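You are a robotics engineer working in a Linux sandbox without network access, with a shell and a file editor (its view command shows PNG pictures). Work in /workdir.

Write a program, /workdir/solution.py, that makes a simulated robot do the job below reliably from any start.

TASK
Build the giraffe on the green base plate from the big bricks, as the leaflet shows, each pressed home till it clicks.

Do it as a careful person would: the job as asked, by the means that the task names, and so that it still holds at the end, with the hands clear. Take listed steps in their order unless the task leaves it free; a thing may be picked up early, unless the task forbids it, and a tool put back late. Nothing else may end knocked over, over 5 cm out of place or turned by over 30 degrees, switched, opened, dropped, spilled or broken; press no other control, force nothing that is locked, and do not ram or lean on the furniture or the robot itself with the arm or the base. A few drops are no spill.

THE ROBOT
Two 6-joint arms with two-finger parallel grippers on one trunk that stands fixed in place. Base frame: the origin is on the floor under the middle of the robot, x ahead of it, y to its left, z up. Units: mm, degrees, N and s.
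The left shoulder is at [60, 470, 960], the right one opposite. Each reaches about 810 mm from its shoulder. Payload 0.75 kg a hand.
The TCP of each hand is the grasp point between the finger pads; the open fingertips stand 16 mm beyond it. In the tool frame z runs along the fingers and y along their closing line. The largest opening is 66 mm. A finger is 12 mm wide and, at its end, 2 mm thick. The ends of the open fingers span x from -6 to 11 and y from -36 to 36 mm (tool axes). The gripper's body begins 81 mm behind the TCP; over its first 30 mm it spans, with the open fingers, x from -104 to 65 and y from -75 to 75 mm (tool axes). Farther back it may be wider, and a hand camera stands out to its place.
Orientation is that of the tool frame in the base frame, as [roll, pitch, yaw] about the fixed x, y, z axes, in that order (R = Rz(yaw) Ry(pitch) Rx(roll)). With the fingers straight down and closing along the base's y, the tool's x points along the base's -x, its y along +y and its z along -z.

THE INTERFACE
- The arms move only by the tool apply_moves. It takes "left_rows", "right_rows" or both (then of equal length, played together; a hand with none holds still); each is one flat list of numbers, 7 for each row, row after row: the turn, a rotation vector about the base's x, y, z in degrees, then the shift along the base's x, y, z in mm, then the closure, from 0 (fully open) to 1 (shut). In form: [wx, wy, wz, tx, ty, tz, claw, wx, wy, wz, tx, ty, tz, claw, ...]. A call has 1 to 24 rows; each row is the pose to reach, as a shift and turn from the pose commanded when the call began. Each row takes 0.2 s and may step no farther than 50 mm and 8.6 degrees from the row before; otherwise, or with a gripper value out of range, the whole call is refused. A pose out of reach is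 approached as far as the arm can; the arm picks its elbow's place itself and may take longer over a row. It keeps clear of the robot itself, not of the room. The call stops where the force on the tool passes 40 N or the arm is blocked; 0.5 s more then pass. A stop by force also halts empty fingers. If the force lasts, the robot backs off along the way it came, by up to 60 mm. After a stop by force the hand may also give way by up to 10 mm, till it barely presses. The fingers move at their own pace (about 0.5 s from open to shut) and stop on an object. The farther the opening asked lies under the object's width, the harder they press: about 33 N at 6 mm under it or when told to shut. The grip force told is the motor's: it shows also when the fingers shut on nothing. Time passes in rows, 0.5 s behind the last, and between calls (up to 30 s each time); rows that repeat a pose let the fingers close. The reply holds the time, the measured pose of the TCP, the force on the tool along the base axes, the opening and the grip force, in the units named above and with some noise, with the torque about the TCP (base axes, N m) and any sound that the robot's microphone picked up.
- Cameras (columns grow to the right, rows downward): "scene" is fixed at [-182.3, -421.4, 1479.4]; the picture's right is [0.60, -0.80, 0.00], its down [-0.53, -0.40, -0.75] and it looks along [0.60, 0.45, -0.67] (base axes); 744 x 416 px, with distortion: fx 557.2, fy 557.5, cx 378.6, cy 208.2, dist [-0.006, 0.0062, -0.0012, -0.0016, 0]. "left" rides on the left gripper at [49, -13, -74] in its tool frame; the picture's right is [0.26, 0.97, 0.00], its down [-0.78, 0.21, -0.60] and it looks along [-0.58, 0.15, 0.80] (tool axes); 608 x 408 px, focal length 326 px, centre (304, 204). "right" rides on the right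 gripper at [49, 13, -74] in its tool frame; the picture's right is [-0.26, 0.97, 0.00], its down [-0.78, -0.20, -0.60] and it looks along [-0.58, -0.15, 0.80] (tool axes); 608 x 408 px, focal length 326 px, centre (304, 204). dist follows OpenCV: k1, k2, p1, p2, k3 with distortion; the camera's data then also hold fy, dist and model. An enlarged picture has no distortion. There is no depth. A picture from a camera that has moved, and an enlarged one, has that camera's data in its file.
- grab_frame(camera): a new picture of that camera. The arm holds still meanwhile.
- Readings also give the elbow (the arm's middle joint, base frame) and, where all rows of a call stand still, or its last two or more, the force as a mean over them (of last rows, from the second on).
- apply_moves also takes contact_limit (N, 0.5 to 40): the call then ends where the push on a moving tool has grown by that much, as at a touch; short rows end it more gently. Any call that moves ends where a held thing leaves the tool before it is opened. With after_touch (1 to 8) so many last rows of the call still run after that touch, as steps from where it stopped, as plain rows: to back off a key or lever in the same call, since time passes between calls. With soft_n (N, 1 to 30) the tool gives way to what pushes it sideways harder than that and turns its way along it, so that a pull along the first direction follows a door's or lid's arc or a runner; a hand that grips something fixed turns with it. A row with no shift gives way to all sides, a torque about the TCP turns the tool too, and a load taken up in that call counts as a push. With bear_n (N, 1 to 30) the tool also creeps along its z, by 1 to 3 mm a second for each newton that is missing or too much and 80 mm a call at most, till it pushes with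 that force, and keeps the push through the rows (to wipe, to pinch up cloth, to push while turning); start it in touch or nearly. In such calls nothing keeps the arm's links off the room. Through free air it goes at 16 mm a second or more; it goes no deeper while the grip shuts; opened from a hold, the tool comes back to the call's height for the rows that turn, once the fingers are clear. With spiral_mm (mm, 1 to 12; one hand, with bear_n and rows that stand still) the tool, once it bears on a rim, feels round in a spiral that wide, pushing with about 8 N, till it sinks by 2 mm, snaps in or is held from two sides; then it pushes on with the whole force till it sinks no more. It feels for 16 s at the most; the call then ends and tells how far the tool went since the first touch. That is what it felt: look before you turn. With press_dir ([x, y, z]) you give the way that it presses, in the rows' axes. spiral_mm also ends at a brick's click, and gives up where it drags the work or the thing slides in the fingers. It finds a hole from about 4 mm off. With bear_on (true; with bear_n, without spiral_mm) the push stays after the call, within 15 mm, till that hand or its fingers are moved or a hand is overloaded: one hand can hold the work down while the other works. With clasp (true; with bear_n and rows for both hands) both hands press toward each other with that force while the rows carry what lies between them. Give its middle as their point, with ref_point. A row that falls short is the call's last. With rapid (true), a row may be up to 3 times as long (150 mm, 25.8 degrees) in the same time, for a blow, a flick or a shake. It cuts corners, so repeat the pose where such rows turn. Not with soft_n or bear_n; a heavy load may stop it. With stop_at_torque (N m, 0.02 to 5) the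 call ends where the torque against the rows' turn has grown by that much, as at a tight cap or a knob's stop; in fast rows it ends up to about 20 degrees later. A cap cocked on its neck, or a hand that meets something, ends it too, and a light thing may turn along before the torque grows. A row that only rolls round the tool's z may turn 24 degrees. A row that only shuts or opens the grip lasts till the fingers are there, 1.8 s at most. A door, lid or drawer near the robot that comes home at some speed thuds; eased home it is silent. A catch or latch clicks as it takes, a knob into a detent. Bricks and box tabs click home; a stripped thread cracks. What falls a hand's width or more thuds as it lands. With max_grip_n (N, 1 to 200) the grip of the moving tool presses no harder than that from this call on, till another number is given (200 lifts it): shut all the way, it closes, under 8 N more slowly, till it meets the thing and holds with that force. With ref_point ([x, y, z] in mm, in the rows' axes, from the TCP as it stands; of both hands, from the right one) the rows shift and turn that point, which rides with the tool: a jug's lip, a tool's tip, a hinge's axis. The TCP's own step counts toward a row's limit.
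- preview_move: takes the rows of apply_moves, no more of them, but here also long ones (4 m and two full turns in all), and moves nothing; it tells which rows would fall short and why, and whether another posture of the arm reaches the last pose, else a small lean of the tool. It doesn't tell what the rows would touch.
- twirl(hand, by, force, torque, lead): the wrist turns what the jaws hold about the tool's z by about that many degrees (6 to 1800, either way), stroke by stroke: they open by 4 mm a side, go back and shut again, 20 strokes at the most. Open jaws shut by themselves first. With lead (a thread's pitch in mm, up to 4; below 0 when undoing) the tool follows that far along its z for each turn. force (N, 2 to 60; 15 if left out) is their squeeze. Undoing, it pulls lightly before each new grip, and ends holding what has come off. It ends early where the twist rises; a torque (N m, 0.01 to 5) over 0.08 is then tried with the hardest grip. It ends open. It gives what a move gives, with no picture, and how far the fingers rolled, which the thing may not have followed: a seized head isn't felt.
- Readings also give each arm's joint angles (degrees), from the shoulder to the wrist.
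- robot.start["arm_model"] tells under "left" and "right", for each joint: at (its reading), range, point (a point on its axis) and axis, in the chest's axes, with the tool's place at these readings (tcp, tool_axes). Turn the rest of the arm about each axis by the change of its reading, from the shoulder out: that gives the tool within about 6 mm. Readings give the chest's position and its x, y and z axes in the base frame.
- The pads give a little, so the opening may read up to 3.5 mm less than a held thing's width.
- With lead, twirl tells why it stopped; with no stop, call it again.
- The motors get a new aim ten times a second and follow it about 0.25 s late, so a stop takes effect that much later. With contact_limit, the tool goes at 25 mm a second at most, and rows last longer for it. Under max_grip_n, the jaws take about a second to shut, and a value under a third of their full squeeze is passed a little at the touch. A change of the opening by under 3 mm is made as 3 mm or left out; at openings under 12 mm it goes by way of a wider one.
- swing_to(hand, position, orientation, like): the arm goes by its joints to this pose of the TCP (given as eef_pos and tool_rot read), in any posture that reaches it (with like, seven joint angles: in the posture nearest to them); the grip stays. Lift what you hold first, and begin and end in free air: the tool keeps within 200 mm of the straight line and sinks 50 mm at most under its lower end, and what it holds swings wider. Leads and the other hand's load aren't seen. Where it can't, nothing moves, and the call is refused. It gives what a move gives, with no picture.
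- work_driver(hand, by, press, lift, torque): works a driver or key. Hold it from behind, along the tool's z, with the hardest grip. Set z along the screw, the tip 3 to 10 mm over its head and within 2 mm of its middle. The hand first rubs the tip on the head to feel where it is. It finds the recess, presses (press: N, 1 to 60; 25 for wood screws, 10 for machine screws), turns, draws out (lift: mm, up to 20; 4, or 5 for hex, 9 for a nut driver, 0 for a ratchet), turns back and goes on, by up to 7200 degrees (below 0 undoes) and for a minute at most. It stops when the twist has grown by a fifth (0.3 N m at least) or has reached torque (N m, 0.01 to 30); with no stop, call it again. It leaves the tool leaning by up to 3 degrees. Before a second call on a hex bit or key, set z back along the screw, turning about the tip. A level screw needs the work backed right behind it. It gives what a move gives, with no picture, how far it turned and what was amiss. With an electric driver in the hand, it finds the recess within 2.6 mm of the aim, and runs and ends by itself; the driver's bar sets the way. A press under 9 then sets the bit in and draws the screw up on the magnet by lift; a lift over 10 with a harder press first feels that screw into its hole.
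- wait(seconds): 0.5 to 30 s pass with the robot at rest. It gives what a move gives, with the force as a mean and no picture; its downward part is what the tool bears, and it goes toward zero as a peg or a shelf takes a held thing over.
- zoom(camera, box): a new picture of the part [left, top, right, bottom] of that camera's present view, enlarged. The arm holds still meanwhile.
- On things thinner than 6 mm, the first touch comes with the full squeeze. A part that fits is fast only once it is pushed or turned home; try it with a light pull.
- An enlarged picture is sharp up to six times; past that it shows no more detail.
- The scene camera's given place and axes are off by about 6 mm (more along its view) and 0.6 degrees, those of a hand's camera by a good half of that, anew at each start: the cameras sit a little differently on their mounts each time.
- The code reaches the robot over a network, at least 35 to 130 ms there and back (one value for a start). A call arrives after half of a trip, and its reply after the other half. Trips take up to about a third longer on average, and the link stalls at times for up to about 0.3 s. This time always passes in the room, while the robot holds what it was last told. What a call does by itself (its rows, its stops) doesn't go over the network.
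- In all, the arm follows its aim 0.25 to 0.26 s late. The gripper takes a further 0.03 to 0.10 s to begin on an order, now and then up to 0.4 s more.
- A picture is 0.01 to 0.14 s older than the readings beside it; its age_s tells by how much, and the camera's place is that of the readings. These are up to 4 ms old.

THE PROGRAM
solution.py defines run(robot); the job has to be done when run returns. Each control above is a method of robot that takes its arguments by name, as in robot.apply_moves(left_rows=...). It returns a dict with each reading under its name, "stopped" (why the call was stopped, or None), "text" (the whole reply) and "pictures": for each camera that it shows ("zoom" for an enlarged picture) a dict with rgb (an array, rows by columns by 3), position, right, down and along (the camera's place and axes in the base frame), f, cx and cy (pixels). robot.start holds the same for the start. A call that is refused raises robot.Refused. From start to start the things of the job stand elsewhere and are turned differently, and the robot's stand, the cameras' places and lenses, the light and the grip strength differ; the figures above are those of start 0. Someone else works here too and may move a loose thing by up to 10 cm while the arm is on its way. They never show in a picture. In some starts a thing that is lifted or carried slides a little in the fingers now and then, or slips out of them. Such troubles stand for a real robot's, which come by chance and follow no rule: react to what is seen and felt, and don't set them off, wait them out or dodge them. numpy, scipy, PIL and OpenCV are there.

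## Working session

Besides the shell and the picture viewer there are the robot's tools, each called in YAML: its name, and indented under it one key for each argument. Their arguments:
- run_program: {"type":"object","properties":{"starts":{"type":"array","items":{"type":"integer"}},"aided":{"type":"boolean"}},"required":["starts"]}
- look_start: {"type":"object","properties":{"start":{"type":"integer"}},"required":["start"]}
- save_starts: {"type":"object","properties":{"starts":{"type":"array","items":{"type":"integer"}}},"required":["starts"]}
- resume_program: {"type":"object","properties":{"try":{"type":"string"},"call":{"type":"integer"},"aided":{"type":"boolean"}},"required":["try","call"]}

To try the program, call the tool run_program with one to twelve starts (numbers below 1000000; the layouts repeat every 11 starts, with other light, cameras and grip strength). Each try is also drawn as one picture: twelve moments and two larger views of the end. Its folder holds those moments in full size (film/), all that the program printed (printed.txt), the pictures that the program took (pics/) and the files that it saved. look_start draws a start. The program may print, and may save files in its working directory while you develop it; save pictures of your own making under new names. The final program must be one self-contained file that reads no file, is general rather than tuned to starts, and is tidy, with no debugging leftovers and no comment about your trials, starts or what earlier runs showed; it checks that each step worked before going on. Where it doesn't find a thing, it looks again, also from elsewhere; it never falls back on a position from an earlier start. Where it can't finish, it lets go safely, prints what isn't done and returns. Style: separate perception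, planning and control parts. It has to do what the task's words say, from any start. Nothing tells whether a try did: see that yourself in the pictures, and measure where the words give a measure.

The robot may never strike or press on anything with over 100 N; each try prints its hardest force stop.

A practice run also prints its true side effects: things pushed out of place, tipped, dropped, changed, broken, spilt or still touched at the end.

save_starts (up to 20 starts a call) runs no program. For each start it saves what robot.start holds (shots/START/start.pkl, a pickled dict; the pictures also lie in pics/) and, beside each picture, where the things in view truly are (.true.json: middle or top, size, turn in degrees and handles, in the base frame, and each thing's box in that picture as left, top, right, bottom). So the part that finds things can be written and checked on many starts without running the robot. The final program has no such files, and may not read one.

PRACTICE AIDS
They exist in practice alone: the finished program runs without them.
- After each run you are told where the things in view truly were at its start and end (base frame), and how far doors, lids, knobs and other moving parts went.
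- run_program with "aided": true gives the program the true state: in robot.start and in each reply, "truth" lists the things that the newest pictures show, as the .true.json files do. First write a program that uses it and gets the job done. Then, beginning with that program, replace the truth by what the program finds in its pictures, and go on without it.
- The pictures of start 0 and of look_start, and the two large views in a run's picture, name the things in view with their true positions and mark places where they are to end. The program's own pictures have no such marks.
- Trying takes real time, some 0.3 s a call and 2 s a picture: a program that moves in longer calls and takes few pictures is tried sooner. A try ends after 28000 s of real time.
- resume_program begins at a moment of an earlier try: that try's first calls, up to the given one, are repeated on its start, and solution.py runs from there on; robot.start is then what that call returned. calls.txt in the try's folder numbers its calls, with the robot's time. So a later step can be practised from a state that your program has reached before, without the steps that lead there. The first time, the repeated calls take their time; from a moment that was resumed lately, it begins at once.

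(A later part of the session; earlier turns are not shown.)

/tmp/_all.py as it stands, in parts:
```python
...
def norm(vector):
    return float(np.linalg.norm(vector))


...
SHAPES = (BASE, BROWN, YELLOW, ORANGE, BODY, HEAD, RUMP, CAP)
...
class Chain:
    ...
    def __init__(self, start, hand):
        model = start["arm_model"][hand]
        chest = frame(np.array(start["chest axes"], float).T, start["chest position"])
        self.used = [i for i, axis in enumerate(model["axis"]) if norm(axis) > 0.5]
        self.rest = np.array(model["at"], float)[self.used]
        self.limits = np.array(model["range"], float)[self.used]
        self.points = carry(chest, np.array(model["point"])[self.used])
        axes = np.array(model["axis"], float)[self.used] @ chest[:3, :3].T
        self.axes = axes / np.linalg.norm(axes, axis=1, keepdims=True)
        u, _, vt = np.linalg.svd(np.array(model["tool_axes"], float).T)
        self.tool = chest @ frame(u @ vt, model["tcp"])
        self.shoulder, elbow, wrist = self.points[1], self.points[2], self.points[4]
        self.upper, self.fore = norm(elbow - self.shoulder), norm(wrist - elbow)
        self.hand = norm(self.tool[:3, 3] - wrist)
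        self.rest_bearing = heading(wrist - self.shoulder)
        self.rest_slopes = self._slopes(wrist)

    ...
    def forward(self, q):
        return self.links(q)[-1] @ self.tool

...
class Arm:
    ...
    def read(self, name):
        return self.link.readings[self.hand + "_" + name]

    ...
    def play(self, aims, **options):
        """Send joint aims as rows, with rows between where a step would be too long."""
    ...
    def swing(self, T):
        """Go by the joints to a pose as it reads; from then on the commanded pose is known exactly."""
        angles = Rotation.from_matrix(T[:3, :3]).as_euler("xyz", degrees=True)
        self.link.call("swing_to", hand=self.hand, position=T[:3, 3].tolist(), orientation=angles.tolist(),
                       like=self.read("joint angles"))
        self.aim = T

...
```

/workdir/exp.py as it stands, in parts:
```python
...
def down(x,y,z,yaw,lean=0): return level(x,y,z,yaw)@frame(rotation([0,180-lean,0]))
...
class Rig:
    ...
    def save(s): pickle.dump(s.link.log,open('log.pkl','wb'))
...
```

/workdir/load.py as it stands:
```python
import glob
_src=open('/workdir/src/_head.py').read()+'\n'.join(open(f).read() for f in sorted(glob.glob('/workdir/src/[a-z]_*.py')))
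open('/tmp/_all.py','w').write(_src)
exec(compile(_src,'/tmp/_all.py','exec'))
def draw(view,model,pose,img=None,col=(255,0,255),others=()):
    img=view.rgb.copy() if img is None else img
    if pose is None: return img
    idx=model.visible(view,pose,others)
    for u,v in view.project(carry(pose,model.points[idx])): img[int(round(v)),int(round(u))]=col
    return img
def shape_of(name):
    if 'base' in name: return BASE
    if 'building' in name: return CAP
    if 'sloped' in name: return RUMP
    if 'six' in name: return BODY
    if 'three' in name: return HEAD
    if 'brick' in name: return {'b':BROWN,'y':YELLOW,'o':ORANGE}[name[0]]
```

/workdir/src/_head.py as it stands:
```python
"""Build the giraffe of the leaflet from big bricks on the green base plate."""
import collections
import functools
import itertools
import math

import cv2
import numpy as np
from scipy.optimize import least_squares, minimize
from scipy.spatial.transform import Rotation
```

```bash
cd /workdir && python mont.py /tmp/m.png 3 0.85 $(for i in 0 1 2 3 4 5 6 7 8 9 10; do ls shots/$i/pics/*scene.png; done) && cat devlib.py mont.py
```

```text
import numpy as np, time, pickle, os
from scipy.spatial.transform import Rotation as Rot
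def pose(r,h):
    return np.array(r[h+'_eef_pos']), Rot.from_euler('xyz',r[h+'_tool_rot'],degrees=True)
def down(yaw): return Rot.from_euler('xyz',[180,0,180+yaw],degrees=True)
class B:
    def __init__(s,robot,verbose=True):
        s.robot=robot; s.r=robot.start; s.claw={'left':0,'right':0}; s.log=[('start',{},robot.start)]; s.v=verbose
    def call(s,name,tag=None,**kw):
        r=getattr(s.robot,name)(**kw)
        if 'left_eef_pos' in r: s.r=r
        s.log.append((name,dict(kw,tag=tag),r))
        return r
    def save(s): pickle.dump(s.log,open('log.pkl','wb'))
    def rel(s,h,d,w=(0,0,0),step=30,hold=0,**kw):
        d=np.array(d,float); w=np.array(w,float)
        n=int(max(1,np.ceil(np.linalg.norm(d)/step),np.ceil(np.linalg.norm(w)/8)))
        rows=[]
        for i in list(range(1,n+1))+[n]*hold:
            rows+=list(w*i/n)+list(d*i/n)+[s.claw[h]]
        p0,R0=pose(s.r,h)
        s.call('apply_moves',**{h+'_rows':[float(x) for x in rows]},**kw)
        p,R=pose(s.r,h)
        if s.v: print(h,'cmd',d.round(1),w.round(1),'got',(p-p0).round(1),(R*R0.inv()).as_rotvec(degrees=True).round(1),'at',p,'F',s.r[h+'_ft_force'],'t',s.r['t'],s.r['stopped'])
        return s.r
    def to(s,h,p,R,n=2,**kw):
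        for i in range(n):
            p0,R0=pose(s.r,h)
            s.rel(h,np.array(p)-p0,(R*R0.inv()).as_rotvec(degrees=True),**kw)
    def pic(s,h,tag=None,box=None):
        if box is None: return s.call('grab_frame',tag,camera=h)
        return s.call('zoom',tag,camera=h,box=box)
import sys
from PIL import Image, ImageDraw
def mont(fs,out,cols=2,scale=1.0):
    ims=[Image.open(f).convert('RGB') if isinstance(f,str) else Image.fromarray(f) for f in fs]
    ims=[i.resize((int(i.width*scale),int(i.height*scale)),Image.LANCZOS) if scale!=1 else i for i in ims]
    w=max(i.width for i in ims);h=max(i.height for i in ims)
    W=Image.new('RGB',(w*cols,h*((len(ims)+cols-1)//cols)))
    d=ImageDraw.Draw(W)
    for j,i in enumerate(ims):
        W.paste(i,((j%cols)*w,(j//cols)*h))
        if isinstance(fs[j],str): d.text(((j%cols)*w+3,(j//cols)*h+3),fs[j].split('/')[-1],fill=(255,0,255))
    W.save(out)
if __name__=='__main__':
    mont(sys.argv[4:],sys.argv[1],int(sys.argv[2]),float(sys.argv[3]))
```

View /tmp/m.png

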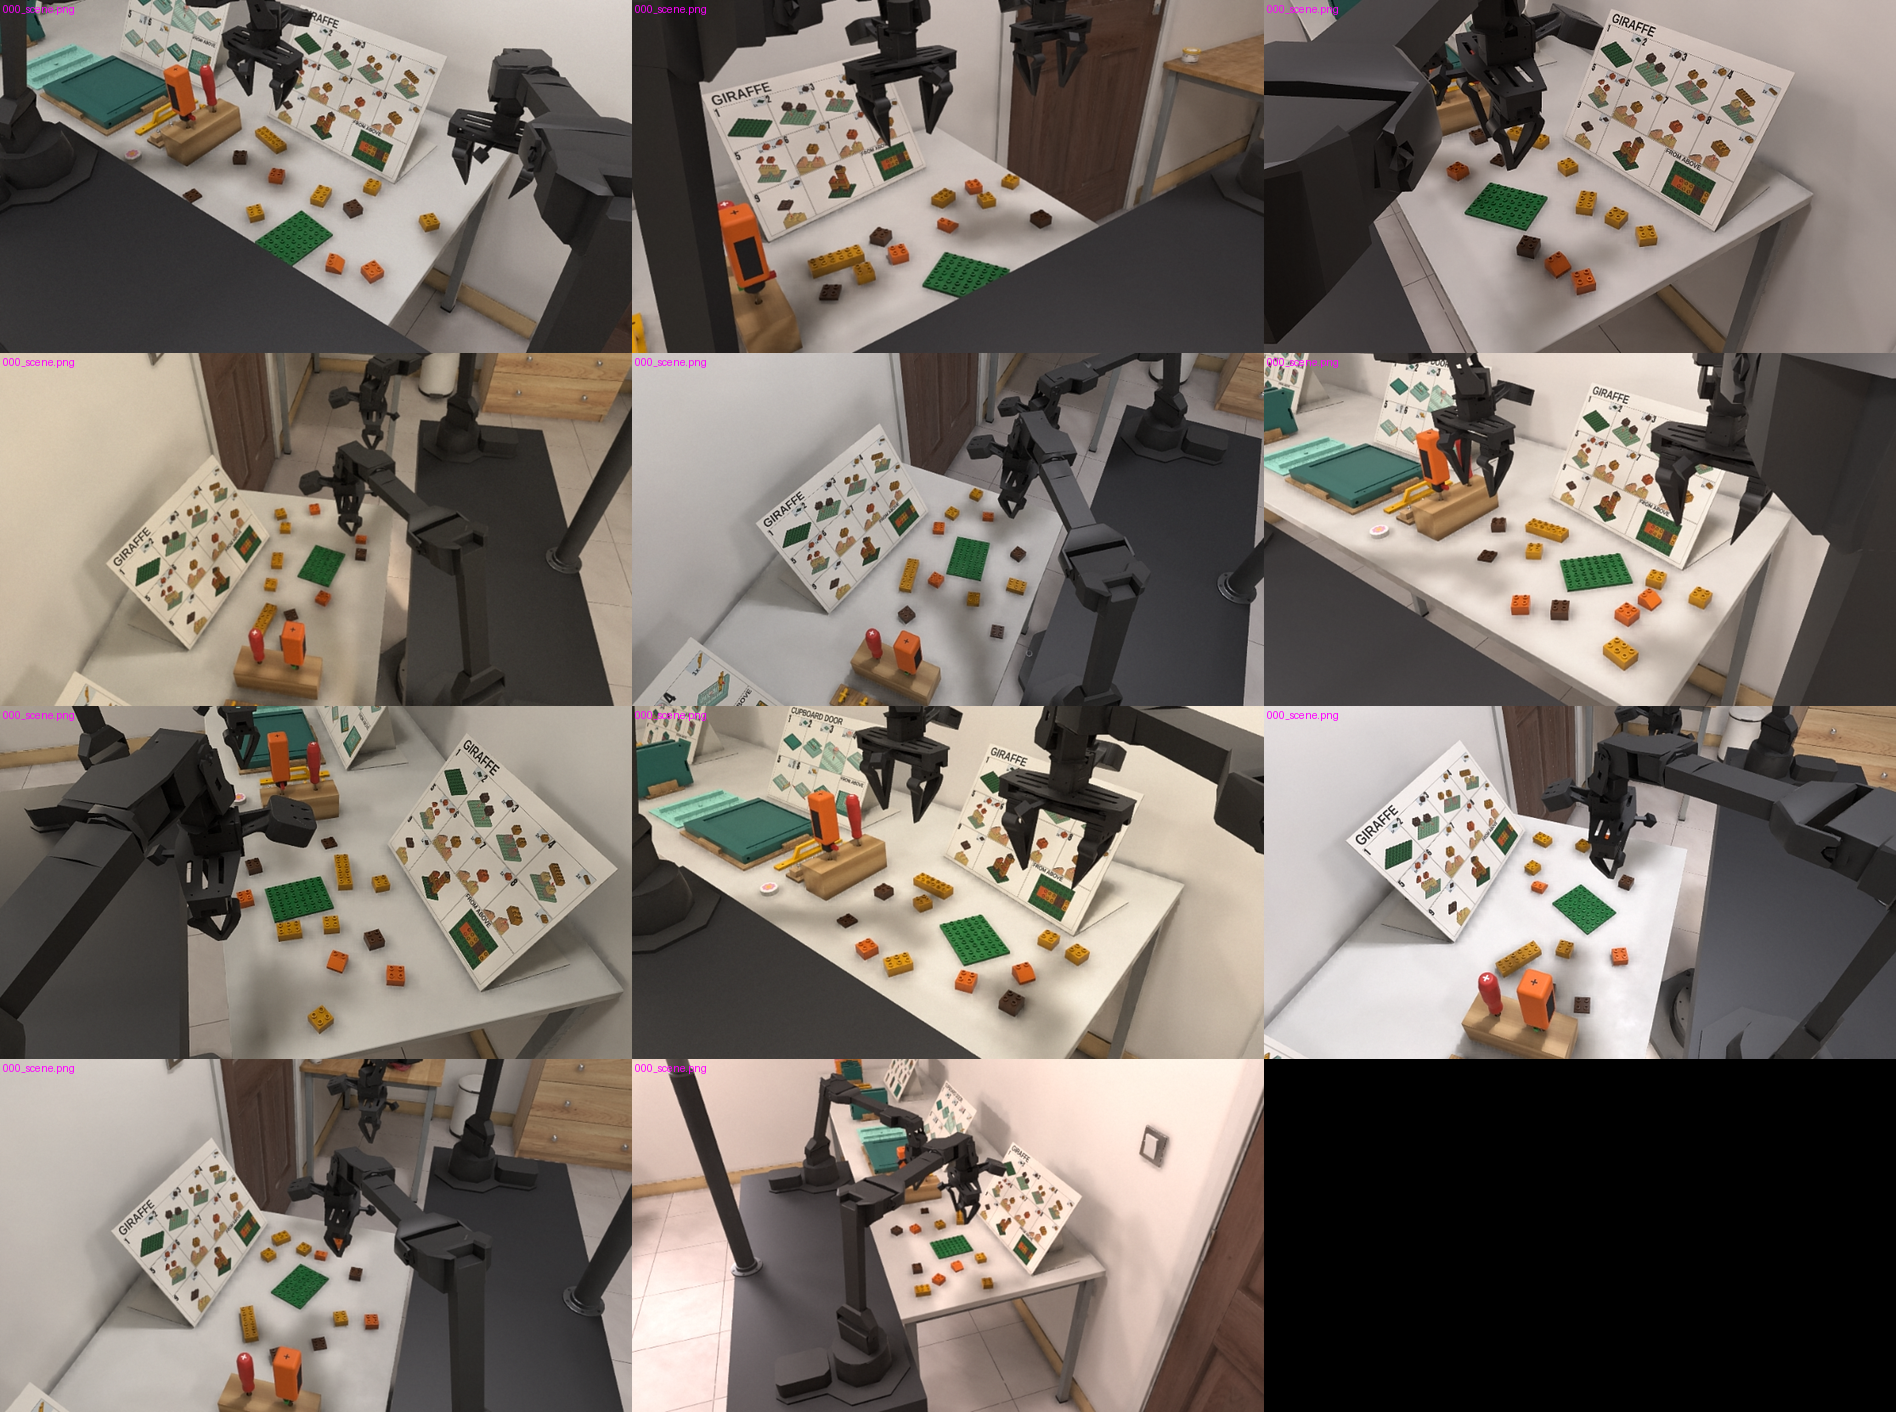

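```bash
cd /workdir && cat > t13.py <<'E'
from load import *
import pickle,json,glob
for i in range(11):
    st=pickle.load(open(f'shots/{i}/start.pkl','rb'))
    items={}
    for f in glob.glob(f'shots/{i}/pics/*.true.json'):
        d=json.load(open(f))
        L=d if isinstance(d,list) else d.get('things',d)
        for t in L: items[t['name']]=t
    print('layout',i,'L',st['left_eef_pos'],'R',st['right_eef_pos'], 'chest',st['chest position'])
    s=''
    for n,t in items.items():
        sh=shape_of(n)
        c=t.get('centre')
        if c is None: continue
        if sh: s+=f" {['BASE','Br','Ye','Or','BODY','HEAD','RUMP','CAP'][SHAPES.index(sh)]}({c[0]:.0f},{c[1]:.0f},{t['yaw']:.0f}|L{norm(np.array(c[:2])-[60,470]):.0f} R{norm(np.array(c[:2])-[60,-470]):.0f})"
    print(s)
E
python t13.py
```

```text
layout 0 L [338.3, 101.2, 1015.5] R [406.9, -306.2, 975.4] chest [-0.1, 0.1, 959.9]
 BASE(291,4,171|L520 R527) Br(429,-48,-115|L636 R561) Ye(491,-198,54|L795 R510) BODY(506,256,76|L495 R852) RUMP(286,-103,-68|L616 R431) Or(312,-170,69|L688 R392) HEAD(419,31,-167|L567 R616) CAP(253,265,81|L282 R760)
layout 1 L [316.7, 158.1, 1033.8] R [329.3, -126.0, 1044.5] chest [0.1, -0.1, 960.0]
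 BASE(294,68,32|L465 R587) Br(344,-156,-91|L687 R423) Ye(494,-204,111|L802 R509) BODY(461,239,84|L463 R815) RUMP(440,8,-69|L598 R611) Or(525,-120,76|L751 R582) HEAD(525,-38,108|L689 R635) CAP(398,277,55|L389 R820)
layout 2 L [323.3, 143.1, 992.3] R [326.1, -135.2, 1039.6] chest [-0.1, -0.1, 959.9]
 BASE(406,101,126|L506 R668) Br(387,-23,-51|L592 R554) Ye(572,-114,66|L777 R624) BODY(547,280,118|L523 R894) RUMP(408,-85,-82|L655 R519) Or(424,-138,75|L709 R493) HEAD(533,17,45|L655 R679) CAP(459,242,119|L460 R816)
layout 3 L [340.7, 93.6, 983.9] R [319.1, -151.9, 1054.3] chest [0.1, -0.1, 959.9]
 BASE(423,33,77|L568 R620) Br(317,-20,-89|L553 R518) Ye(585,-147,119|L810 R616) BODY(536,244,79|L527 R858) RUMP(324,-85,-90|L615 R467) Or(484,-185,111|L780 R511) HEAD(551,42,-82|L651 R709) CAP(474,213,120|L487 R799)
layout 4 L [319.0, 154.2, 1067.5] R [340.6, -88.3, 990.0] chest [0.0, -0.0, 960.1]
 BASE(440,115,-80|L520 R698) Br(318,51,-109|L492 R581) Ye(509,-107,83|L731 R577) BODY(562,235,103|L554 R865) RUMP(446,-46,-72|L644 R573) Or(558,57,109|L647 R725) HEAD(287,151,4|L392 R661) CAP(288,290,103|L290 R793)
layout 5 L [346.4, 64.2, 978.0] R [361.5, -307.6, 1020.6] chest [0.0, 0.0, 960.0]
 BASE(520,-41,-43|L688 R629) Br(385,-59,-57|L621 R524) Ye(559,-248,87|L874 R546) BODY(576,128,96|L619 R790) RUMP(502,-174,-97|L781 R532) Or(444,-161,82|L739 R493) HEAD(360,-199,78|L733 R404) CAP(435,172,111|L479 R743)
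layout 6 L [333.5, 252.6, 1063.0] R [277.4, -77.9, 1045.2] chest [0.0, -0.1, 959.9]
 BASE(402,198,-175|L437 R750) Br(526,53,-84|L625 R700) Ye(389,-86,117|L646 R506) BODY(513,249,82|L504 R850) RUMP(444,20,-126|L592 R623) Or(539,-33,73|L695 R648) HEAD(368,112,-2|L472 R658) CAP(507,359,98|L461 R942)
layout 7 L [332.7, 120.0, 1045.4] R [324.2, -140.5, 1040.9] chest [-0.0, -0.1, 960.0]
 BASE(459,70,60|L565 R671) Br(357,-83,-88|L628 R488) Ye(536,-114,77|L753 R594) BODY(548,250,88|L535 R870) RUMP(430,-62,-120|L648 R551) Or(351,6,108|L548 R558) HEAD(308,130,-28|L421 R649) CAP(343,310,83|L325 R830)
layout 8 L [369.4, 252.8, 1000.9] R [338.7, -96.4, 999.7] chest [0.2, 0.2, 960.3]
 BASE(450,157,-30|L500 R738) Br(371,46,-101|L526 R602) Ye(522,-58,72|L702 R619) BODY(538,341,56|L495 R941) RUMP(579,126,-96|L623 R790) Or(458,-99,81|L694 R544) HEAD(641,-46,162|L777 R719) CAP(376,397,105|L324 R923)
layout 9 L [337.2, 106.3, 984.2] R [338.0, -245.3, 1056.9] chest [-0.1, -0.1, 960.2]
 BASE(457,28,-111|L594 R637) Br(324,-45,-89|L579 R500) Ye(574,-54,59|L734 R661) BODY(539,185,119|L557 R811) RUMP(433,-95,-90|L677 R529) Or(391,-158,117|L710 R455) HEAD(562,-130,47|L782 R606) CAP(362,193,117|L410 R729)
layout 10 L [338.4, 100.0, 973.0] R [385.2, -243.5, 1054.8] chest [0.0, -0.2, 960.0]
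 BASE(440,30,3|L581 R628) Br(294,-55,-95|L575 R476) Ye(485,-195,80|L789 R506) BODY(530,196,72|L544 R815) RUMP(422,-85,-77|L663 R528) Or(346,-129,125|L664 R445) HEAD(283,-162,174|L670 R380) CAP(413,281,80|L400 R830)
```

```bash
cd /workdir && python - <<'E'
from PIL import Image
a=Image.open('shots/7/pics/000_scene.png').crop((240,0,620,230)).resize((950,575),Image.LANCZOS)
b=Image.open('shots/6/pics/000_scene.png').crop((100,60,480,290)).resize((950,575),Image.LANCZOS)
c=Image.open('shots/8/pics/000_left.png'); d=Image.open('shots/8/pics/000_right.png'); e=Image.open('shots/5/pics/000_left.png')
W=Image.new('RGB',(1900,985)); W.paste(a,(0,0)); W.paste(b,(950,0)); W.paste(c,(0,577)); W.paste(d,(620,577)); W.paste(e,(1240,577)); W.save('/tmp/m.png')
import json
d=json.load(open('shots/8/pics/000_scene.true.json'))
for t in (d if isinstance(d,list) else d['things']): print({k:v for k,v in t.items() if k!='box'})
E
```

```text
{'name': 'green base plate', 'centre': [450.0, 157.0, 735.0], 'size': [128.0, 96.0, 11.0], 'yaw': -30.0, 'tilt': 0, 'foot_top_z': [730.0, 741.0]}
{'name': 'brown two-by-two brick', 'centre': [453.0, 394.0, 742.0], 'size': [32.0, 32.0, 23.0], 'yaw': -88.0, 'tilt': 0, 'foot_top_z': [730.0, 753.0]}
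{'name': 'brown two-by-two brick', 'centre': [371.0, 46.0, 742.0], 'size': [32.0, 32.0, 23.0], 'yaw': -101.0, 'tilt': 0, 'foot_top_z': [730.0, 753.0]}
{'name': 'yellow two-by-two brick', 'centre': [622.0, 70.0, 742.0], 'size': [32.0, 32.0, 23.0], 'yaw': 70.0, 'tilt': 0, 'foot_top_z': [730.0, 753.0]}
{'name': 'yellow two-by-two brick', 'centre': [452.0, 287.0, 742.0], 'size': [32.0, 32.0, 23.0], 'yaw': -90.0, 'tilt': 0, 'foot_top_z': [730.0, 753.0]}
{'name': 'yellow two-by-six brick', 'centre': [538.0, 341.0, 742.0], 'size': [96.0, 32.0, 23.0], 'yaw': 56.0, 'tilt': 0, 'foot_top_z': [730.0, 753.0]}
{'name': 'orange two-by-two sloped brick', 'centre': [579.0, 126.0, 742.0], 'size': [32.0, 32.0, 23.0], 'yaw': -96.0, 'tilt': 0, 'foot_top_z': [730.0, 753.0]}
{'name': 'orange two-by-two brick', 'centre': [332.0, 268.0, 742.0], 'size': [32.0, 32.0, 23.0], 'yaw': -66.0, 'tilt': 0, 'foot_top_z': [730.0, 753.0]}
{'name': 'yellow two-by-two brick', 'centre': [522.0, -58.0, 742.0], 'size': [32.0, 32.0, 23.0], 'yaw': 72.0, 'tilt': 0, 'foot_top_z': [730.0, 753.0]}
{'name': 'orange two-by-two brick', 'centre': [458.0, -99.0, 742.0], 'size': [32.0, 32.0, 23.0], 'yaw': 81.0, 'tilt': 0, 'foot_top_z': [730.0, 753.0]}
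{'name': 'yellow two-by-three brick', 'centre': [641.0, -46.0, 742.0], 'size': [48.0, 32.0, 23.0], 'yaw': 162.0, 'tilt': 0, 'foot_top_z': [730.0, 753.0]}
{'name': 'brown two-by-two building plate', 'centre': [376.0, 397.0, 735.0], 'size': [32.0, 32.0, 11.0], 'yaw': 105.0, 'tilt': 0, 'foot_top_z': [730.0, 741.0]}
{'name': 'electric cross screwdriver', 'centre': [418.0, 489.0, 889.0], 'size': [42.0, 42.0, 134.0], 'yaw': 0.0, 'tilt': 0, 'foot_top_z': [822.0, 956.0]}
{'name': 'way bar (green end pushed in: it drives in; red: o', 'centre': [418.0, 484.0, 838.0], 'moves': 'slides', 'axis': [0.0, -1.0, -0.01], 'now': 5.0, 'shut_open': [-5.0, 5.0]}
{'name': 'cross screwdriver', 'centre': [501.0, 490.0, 831.0], 'size': [32.0, 28.0, 190.0], 'yaw': 0.0, 'tilt': 1, 'foot_top_z': [736.0, 926.0]}
{'name': 'electric cross screwdriver shaft', 'centre': [418.0, 490.0, 785.0], 'moves': 'turns', 'axis': [0.0, -0.01, 1.0], 'pivot': [417.0, 490.0, 736.0], 'now': -0.0, 'shut_open': [0.0, 360.0]}
```

View /tmp/m.png

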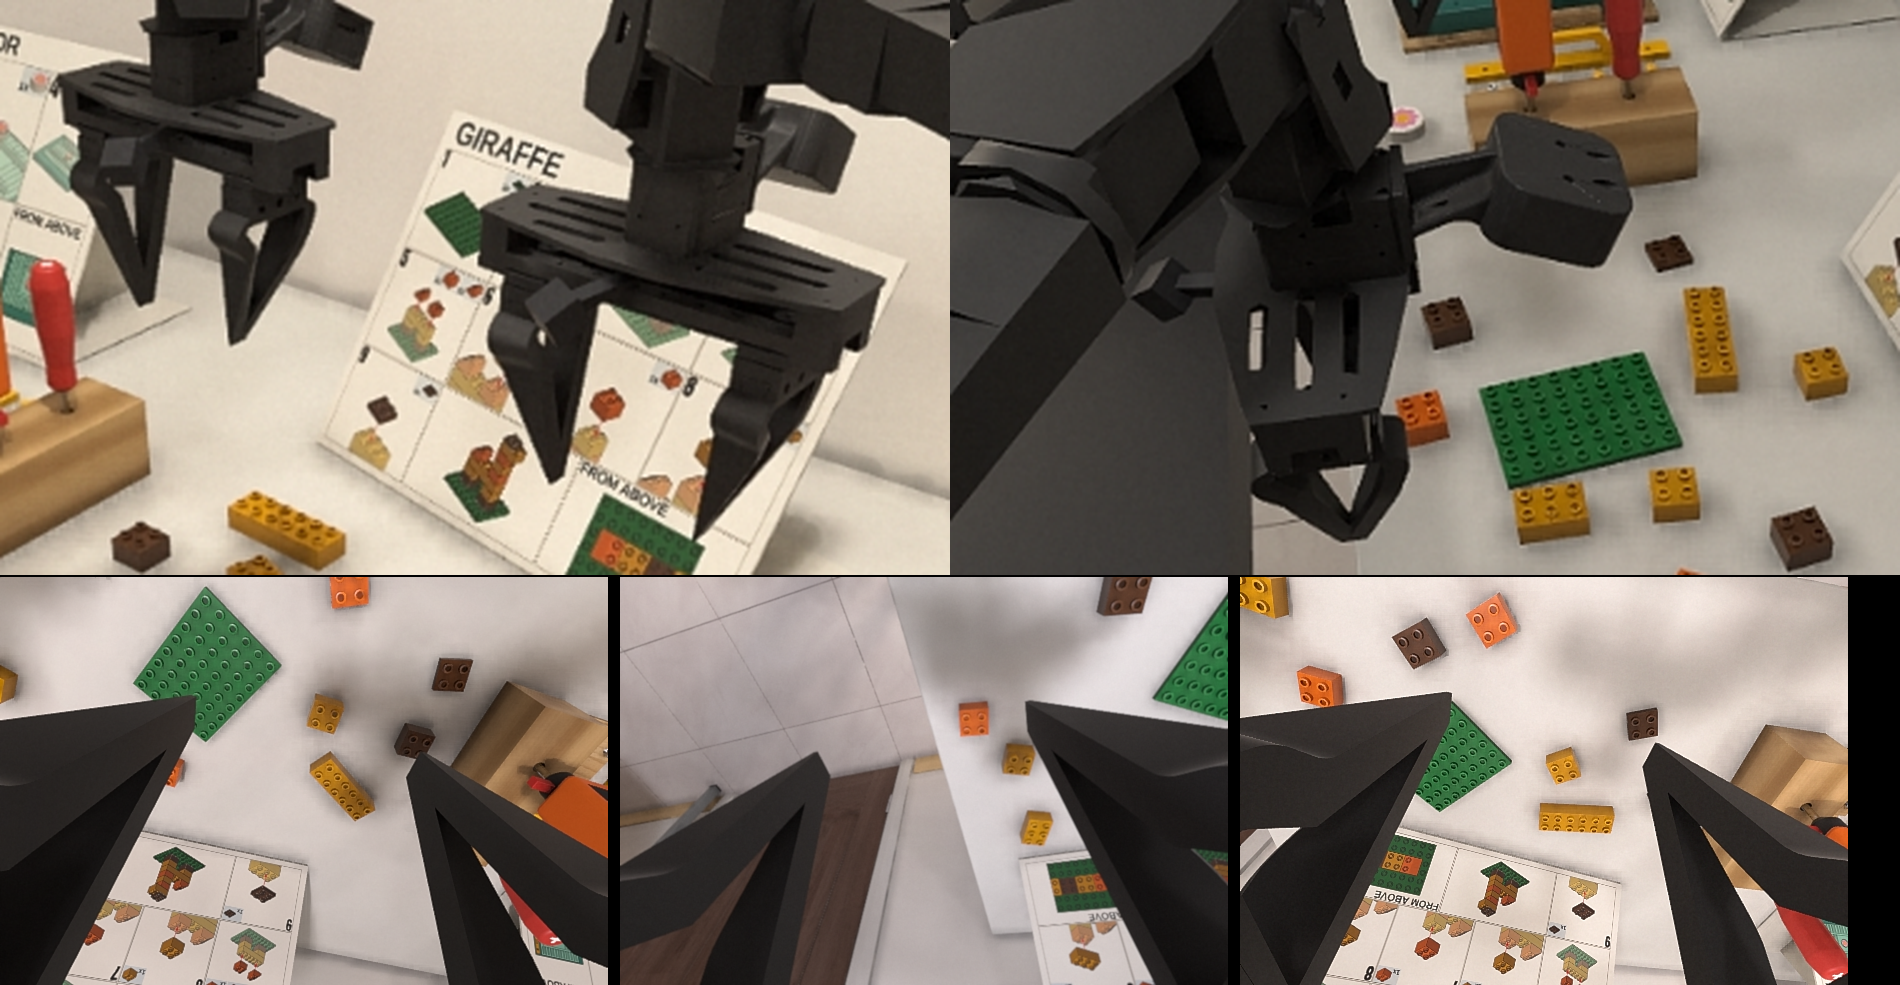

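```bash
cd /workdir && cat > solution.py <<'E'
import sys; sys.path.insert(0,'/workdir')
from exp import *
def run(robot):
    r=Rig(robot); h='left'; a=r.arms[h]; sys.stdout=open('out.txt','w'); rng=np.random.default_rng(1)
    try:
        r.arms['right'].go(down(300,-350,1020,0)); a.swing(down(400,150,960,0)); a.go(down(400,130,830,20))
        for mode in('swing','rows'):
            print(mode)
            for k in range(24):
                j=(4,3,4,1)[k%4]; d=np.zeros(6); d[j]=rng.choice([-1,1])*rng.uniform(0.15,0.5)
                q=a.joints; aim=a.aimed_joints; t0=r.link.readings['t']
                if mode=='swing': a.swing(a.chain.forward(aim+d))
                else: a.play([aim+d]*3)
                print(j,f'{d[j]:.2f}','moved',a.joints-q,'lag',a.aimed_joints-a.joints,'F',a.read('ft_force'),a.read('torque'),f"{r.link.readings['t']-t0:.1f}")
    finally: r.save(); sys.stdout.flush()
E
```

```text
(no output)
```

run_program:
  starts: [1]
  aided: true

```text
start 1: the program ran to its end; ended at 52 s after 51 calls; force stops 0; side effects: none; picture: runs/013_start1/film.png
truly, at the start (base frame, mm): green base plate middle [294.0, 68.0, 735.0], turned 32.0 degrees; brown two-by-two brick middle [479.0, 140.0, 742.0], turned -58.0 degrees; brown two-by-two brick middle [344.0, -156.0, 742.0], turned -91.0 degrees; yellow two-by-two brick middle [463.0, -109.0, 742.0], turned 77.0 degrees; yellow two-by-two brick middle [402.0, 213.0, 742.0], turned -99.0 degrees; yellow two-by-six brick middle [461.0, 239.0, 742.0], turned 84.0 degrees; orange two-by-two sloped brick middle [440.0, 8.0, 742.0], turned -69.0 degrees; orange two-by-two brick middle [413.0, 138.0, 742.0], turned -101.0 degrees; yellow two-by-two brick middle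 [494.0, -204.0, 742.0], turned 111.0 degrees; orange two-by-two brick middle [525.0, -120.0, 742.0], turned 76.0 degrees; yellow two-by-three brick middle [525.0, -38.0, 742.0], turned 108.0 degrees; brown two-by-two building plate middle [398.0, 277.0, 735.0], turned 55.0 degrees; electric cross screwdriver middle [368.0, 389.0, 889.0], turned 0.0 degrees; way bar (green end pushed in: it drives in; red: o middle [368.0, 384.0, 838.0], slid to 5.0 (shut -5.0, open 5.0); cross screwdriver middle [451.0, 390.0, 831.0], turned 0.0 degrees; electric cross screwdriver shaft middle [368.0, 390.0, 785.0], turned to -0.0 degrees (shut 0.0, open 360.0)
truly, at the end (base frame, mm): green base plate middle [294.0, 68.0, 735.0], turned 32.0 degrees; brown two-by-two brick middle [479.0, 140.0, 742.0], turned -58.0 degrees; brown two-by-two brick middle [344.0, -156.0, 742.0], turned -91.0 degrees; yellow two-by-two brick middle [463.0, -109.0, 742.0], turned 77.0 degrees; yellow two-by-two brick middle [402.0, 213.0, 742.0], turned -99.0 degrees; yellow two-by-six brick middle [461.0, 239.0, 742.0], turned 84.0 degrees; orange two-by-two sloped brick middle [440.0, 8.0, 742.0], turned -69.0 degrees; orange two-by-two brick middle [413.0, 138.0, 742.0], turned -101.0 degrees; yellow two-by-two brick middle [494.0, -204.0, 742.0], turned 111.0 degrees; orange two-by-two brick middle [525.0, -120.0, 742.0], turned 76.0 degrees; yellow two-by-three brick middle [525.0, -38.0, 742.0], turned 108.0 degrees; brown two-by-two building plate middle [398.0, 277.0, 735.0], turned 55.0 degrees; way bar (green end pushed in: it drives in; red: o middle [368.0, 384.0, 838.0], slid to 5.0 (shut -5.0, open 5.0); electric cross screwdriver shaft middle [368.0, 390.0, 785.0], turned to -0.0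 degrees (shut 0.0, open 360.0); cross screwdriver middle [451.0, 390.0, 831.0], turned 0.0 degrees; tool block middle [410.0, 390.0, 765.0], turned 0.0 degrees
truly, parts that move: way bar (green end pushed in: it drives in; red: o slides from -5 (shut) to 5 (open) mm: 5 at the start, 5 to 5 on the way, 5 at the end; electric cross screwdriver shaft turns from 0 (shut) to 360 (open) degrees: -0 at the start, -0 to -0 on the way, -0 at the end
```

```bash
cd /workdir && cat runs/013*/out.txt
```

```text
swing
4 -0.48 moved [-0.02  0.03  0.09  0.16 -0.81  0.  ] lag [ 0.2  -0.68 -0.08 -0.14 -0.18  0.37] F [-0.1, -0.8, 1.1] [0.07, 0.0, -0.05] 0.7
3 0.20 moved [ 0.02 -0.    0.03 -0.15 -0.09  0.09] lag [ 0.18 -0.67 -0.11  0.21 -0.09  0.27] F [-0.1, -0.2, 1.0] [0.04, 0.08, -0.03] 0.8
4 0.26 moved [ 0.   -0.04  0.1   0.3   0.04  0.03] lag [ 0.18 -0.63 -0.21 -0.09  0.13  0.24] F [0.6, -1.0, 1.2] [-0.02, -0.03, 0.0] 0.8
1 0.30 moved [0.06 0.12 0.04 0.03 0.1  0.02] lag [ 0.12 -0.46 -0.25 -0.12  0.03  0.22] F [-1.3, 0.5, 1.1] [-0.01, 0.02, -0.01] 0.8
4 -0.29 moved [-0.04  0.02  0.01 -0.11 -0.19  0.06] lag [ 0.17 -0.48 -0.25 -0.01 -0.07  0.17] F [0.1, -1.0, 1.7] [-0.02, 0.04, -0.02] 0.7
3 0.34 moved [ 0.01  0.09  0.01 -0.02  0.    0.11] lag [ 0.16 -0.57 -0.26  0.35 -0.08  0.06] F [-0.7, 0.4, 1.8] [0.0, 0.01, -0.05] 0.8
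4 -0.41 moved [ 0.02  0.05 -0.02  0.21 -0.18  0.01] lag [ 0.14 -0.61 -0.25  0.14 -0.31  0.05] F [-1.8, 1.7, 0.8] [0.02, -0.05, 0.01] 0.8
1 -0.34 moved [ 0.02  0.02 -0.02  0.19 -0.3   0.01] lag [ 0.13 -0.98 -0.23 -0.04 -0.    0.04] F [1.4, -1.0, -0.1] [0.03, 0.0, -0.01] 0.8
4 0.43 moved [-0.05 -0.01  0.1  -0.13  0.1  -0.04] lag [ 0.17 -0.97 -0.33  0.09  0.33  0.08] F [2.1, -2.1, -0.5] [-0.05, -0.03, -0.04] 0.7
3 -0.26 moved [ 0.01 -0.01  0.04 -0.02  0.06  0.01] lag [ 0.17 -0.96 -0.37 -0.15  0.27  0.07] F [1.2, 0.0, -0.1] [-0.06, 0.0, 0.02] 0.8
4 -0.20 moved [0. 0. 0. 0. 0. 0.] lag [ 0.17 -0.96 -0.37 -0.15  0.07  0.07] F [1.0, -0.7, 1.1] [-0.05, -0.03, -0.03] 0.7
1 -0.29 moved [ 0.06 -0.    0.05 -0.21  0.23  0.13] lag [ 0.11 -1.24 -0.42  0.05 -0.16 -0.06] F [0.4, -0.9, -0.5] [-0.01, 0.04, -0.02] 0.8
4 0.24 moved [-0.01  0.02 -0.03 -0.   -0.01 -0.  ] lag [ 0.12 -1.26 -0.39  0.06  0.09 -0.05] F [3.0, -1.8, -0.1] [0.07, 0.05, 0.0] 0.8
3 -0.41 moved [ 0.02 -0.03  0.05 -0.21 -0.    0.01] lag [ 0.1  -1.24 -0.43 -0.14  0.09 -0.06] F [0.6, 0.6, 0.0] [-0.05, -0.03, 0.07] 0.7
4 -0.32 moved [-0.02  0.   -0.03  0.01  0.17 -0.01] lag [ 0.12 -1.24 -0.4  -0.15 -0.4  -0.05] F [-1.6, 1.9, -0.4] [-0.12, -0.02, 0.03] 0.8
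1 -0.49 moved [ 0.   -0.02  0.02 -0.02 -0.37  0.01] lag [ 0.12 -1.71 -0.42 -0.13 -0.03 -0.06] F [2.6, -2.4, -0.6] [0.03, 0.0, -0.05] 0.8
4 0.40 moved [ 0.01 -0.    0.11  0.   -0.1   0.  ] lag [ 0.11 -1.71 -0.54 -0.13  0.47 -0.06] F [4.9, -4.1, -1.3] [0.03, 0.06, 0.04] 0.8
3 0.34 moved [-0.01 -0.04  0.02  0.15  0.73 -0.04] lag [ 0.12 -1.67 -0.56  0.06 -0.26 -0.02] F [-0.9, 0.5, -1.9] [-0.03, -0.09, -0.01] 0.7
4 0.21 moved [-0.01 -0.02 -0.    0.02 -0.02 -0.01] lag [ 0.13 -1.65 -0.56  0.04 -0.03 -0.01] F [0.2, -0.1, -1.7] [-0.03, -0.05, -0.02] 0.8
1 -0.49 moved [ 0.04 -0.06 -0.02 -0.    0.17  0.02] lag [ 0.09 -2.07 -0.55  0.05 -0.2  -0.03] F [0.2, -0.1, -2.6] [-0.01, -0.09, -0.03] 0.8
4 -0.19 moved [-0.01 -0.06 -0.02  0.01 -0.23 -0.01] lag [ 0.1  -2.01 -0.53  0.04 -0.16 -0.03] F [1.1, -2.6, -2.3] [0.03, 0.06, -0.02] 0.8
3 0.37 moved [-0.02 -0.05 -0.02  0.44 -0.09  0.03] lag [ 0.12 -1.97 -0.51 -0.03 -0.07 -0.06] F [1.6, -2.7, -2.5] [0.11, 0.02, 0.02] 0.7
4 -0.36 moved [ 0.01 -0.16 -0.    0.09 -0.55 -0.12] lag [ 0.11 -1.8  -0.5  -0.12  0.12  0.06] F [2.9, -2.8, -2.1] [0.04, 0.04, -0.01] 0.8
1 0.47 moved [ 0.03 -0.02 -0.   -0.21  0.08  0.22] lag [ 0.08 -1.31 -0.5   0.09  0.04 -0.16] F [-0.2, -0.8, -0.8] [0.01, -0.03, 0.03] 0.8
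rows
4 -0.34 moved [-0.02 -0.02  0.03  0.24 -0.09 -0.32] lag [ 0.09 -1.29 -0.53 -0.14 -0.21  0.16] F [1.5, -0.3, -0.5] [0.04, 0.04, 0.03] 1.2
3 -0.31 moved [-0.01  0.01 -0.01 -0.34 -0.23 -0.02] lag [ 0.1  -1.3  -0.52 -0.11  0.02  0.18] F [0.2, -0.2, -0.4] [0.03, 0.04, -0.04] 1.1
4 -0.37 moved [ 0.02 -0.01 -0.06  0.01 -0.16  0.01] lag [ 0.08 -1.28 -0.46 -0.12 -0.2   0.17] F [-1.1, 1.7, 0.3] [0.06, 0.04, -0.01] 1.2
1 -0.45 moved [-0.03 -0.02  0.05  0.07 -0.6   0.02] lag [ 0.11 -1.71 -0.52 -0.19  0.41  0.16] F [4.5, -4.1, -1.8] [0.07, 0.05, 0.0] 1.2
4 -0.24 moved [ 0.01 -0.02  0.01  0.    0.01  0.  ] lag [ 0.1  -1.69 -0.53 -0.19  0.15  0.15] F [2.2, -3.4, -1.0] [-0.02, 0.0, -0.01] 1.1
3 0.44 moved [ 0.   -0.02  0.01 -0.   -0.01 -0.  ] lag [ 0.1  -1.67 -0.54  0.25  0.16  0.15] F [2.1, -1.2, -2.6] [-0.01, -0.01, -0.05] 1.2
4 0.33 moved [ 0.03  0.   -0.03  0.13  0.36 -0.01] lag [ 0.07 -1.67 -0.51  0.12  0.13  0.17] F [2.2, -2.5, -2.1] [-0.01, -0.06, -0.03] 1.1
1 0.41 moved [ 0.   -0.01  0.02  0.19  0.14  0.01] lag [ 0.07 -1.25 -0.53 -0.06 -0.01  0.16] F [-1.0, 1.4, -0.2] [0.0, -0.04, 0.02] 1.2
4 -0.44 moved [-0.02 -0.02 -0.09  0.05 -0.08  0.03] lag [ 0.09 -1.23 -0.44 -0.12 -0.36  0.13] F [-2.8, 2.3, -0.8] [-0.01, -0.04, 0.0] 1.2
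3 -0.39 moved [ 0.02  0.03 -0.05 -0.33 -0.03 -0.01] lag [ 0.06 -1.25 -0.39 -0.18 -0.33  0.14] F [-0.2, 1.3, -0.1] [0.03, 0.06, 0.0] 1.1
4 0.22 moved [-0.01 -0.02  0.01  0.02 -0.09 -0.01] lag [ 0.07 -1.24 -0.4  -0.2  -0.03  0.15] F [1.0, -0.6, -0.8] [0.01, 0.05, 0.0] 1.2
1 0.43 moved [-0.01 -0.01  0.   -0.23 -0.14 -0.  ] lag [ 0.08 -0.79 -0.4   0.03  0.11  0.15] F [0.6, -0.4, 0.4] [0.01, 0.07, -0.05] 1.2
4 -0.18 moved [ 0.01 -0.01  0.04  0.   -0.05  0.  ] lag [ 0.07 -0.78 -0.45  0.03 -0.02  0.15] F [0.5, -0.2, 1.1] [0.0, 0.07, -0.04] 1.1
3 -0.45 moved [-0.01  0.03 -0.03  0.02 -0.05 -0.01] lag [ 0.08 -0.81 -0.42 -0.43  0.04  0.15] F [1.6, -1.8, 0.6] [0.02, 0.04, -0.02] 1.2
4 0.46 moved [ 0.    0.02  0.21 -0.24  0.04  0.01] lag [ 0.08 -0.82 -0.63 -0.2   0.45  0.14] F [0.8, -1.4, -0.5] [-0.08, 0.01, 0.05] 1.3
1 0.32 moved [ 0.02 -0.01  0.01 -0.13  0.37 -0.01] lag [ 0.06 -0.5  -0.64 -0.07  0.08  0.15] F [-1.9, 2.8, 0.0] [-0.04, -0.02, 0.01] 1.1
4 0.15 moved [ 0.    0.01 -0.   -0.04 -0.02  0.01] lag [ 0.05 -0.51 -0.64 -0.03  0.26  0.14] F [-2.2, 1.0, 1.2] [0.05, 0.06, 0.0] 1.2
3 -0.38 moved [-0.02  0.06 -0.01 -0.09  0.05  0.02] lag [ 0.07 -0.58 -0.63 -0.31  0.21  0.12] F [-2.9, 2.9, -0.1] [-0.05, -0.05, -0.02] 1.2
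4 -0.44 moved [-0.01  0.04 -0.06 -0.14 -0.12 -0.02] lag [ 0.08 -0.62 -0.57 -0.17 -0.12  0.14] F [-3.1, 2.6, 1.0] [0.0, 0.04, -0.02] 1.1
1 0.25 moved [ 0.04  0.22 -0.01 -0.08 -0.15 -0.01] lag [ 0.04 -0.59 -0.57 -0.1   0.03  0.16] F [-3.4, 3.4, 0.2] [-0.09, -0.01, -0.02] 1.2
4 -0.37 moved [-0.02  0.11 -0.05 -0.19 -0.24 -0.01] lag [ 0.07 -0.7  -0.51  0.1  -0.1   0.17] F [-1.8, 2.4, 1.4] [-0.01, 0.01, -0.04] 1.2
3 -0.43 moved [ 0.01 -0.01  0.02  0.   -0.05  0.  ] lag [ 0.06 -0.69 -0.53 -0.34 -0.05  0.17] F [-1.7, 1.8, 0.5] [-0.02, 0.07, 0.03] 1.1
4 0.20 moved [-0.01  0.02 -0.04 -0.07  0.14  0.01] lag [ 0.07 -0.71 -0.49 -0.26  0.01  0.15] F [-0.8, 2.0, 1.3] [-0.05, -0.05, 0.03] 1.2
1 0.32 moved [-0.02  0.    0.02 -0.05 -0.08  0.  ] lag [ 0.08 -0.4  -0.51 -0.22  0.09  0.15] F [-0.5, 0.5, 1.4] [0.02, 0.04, 0.02] 1.2
```

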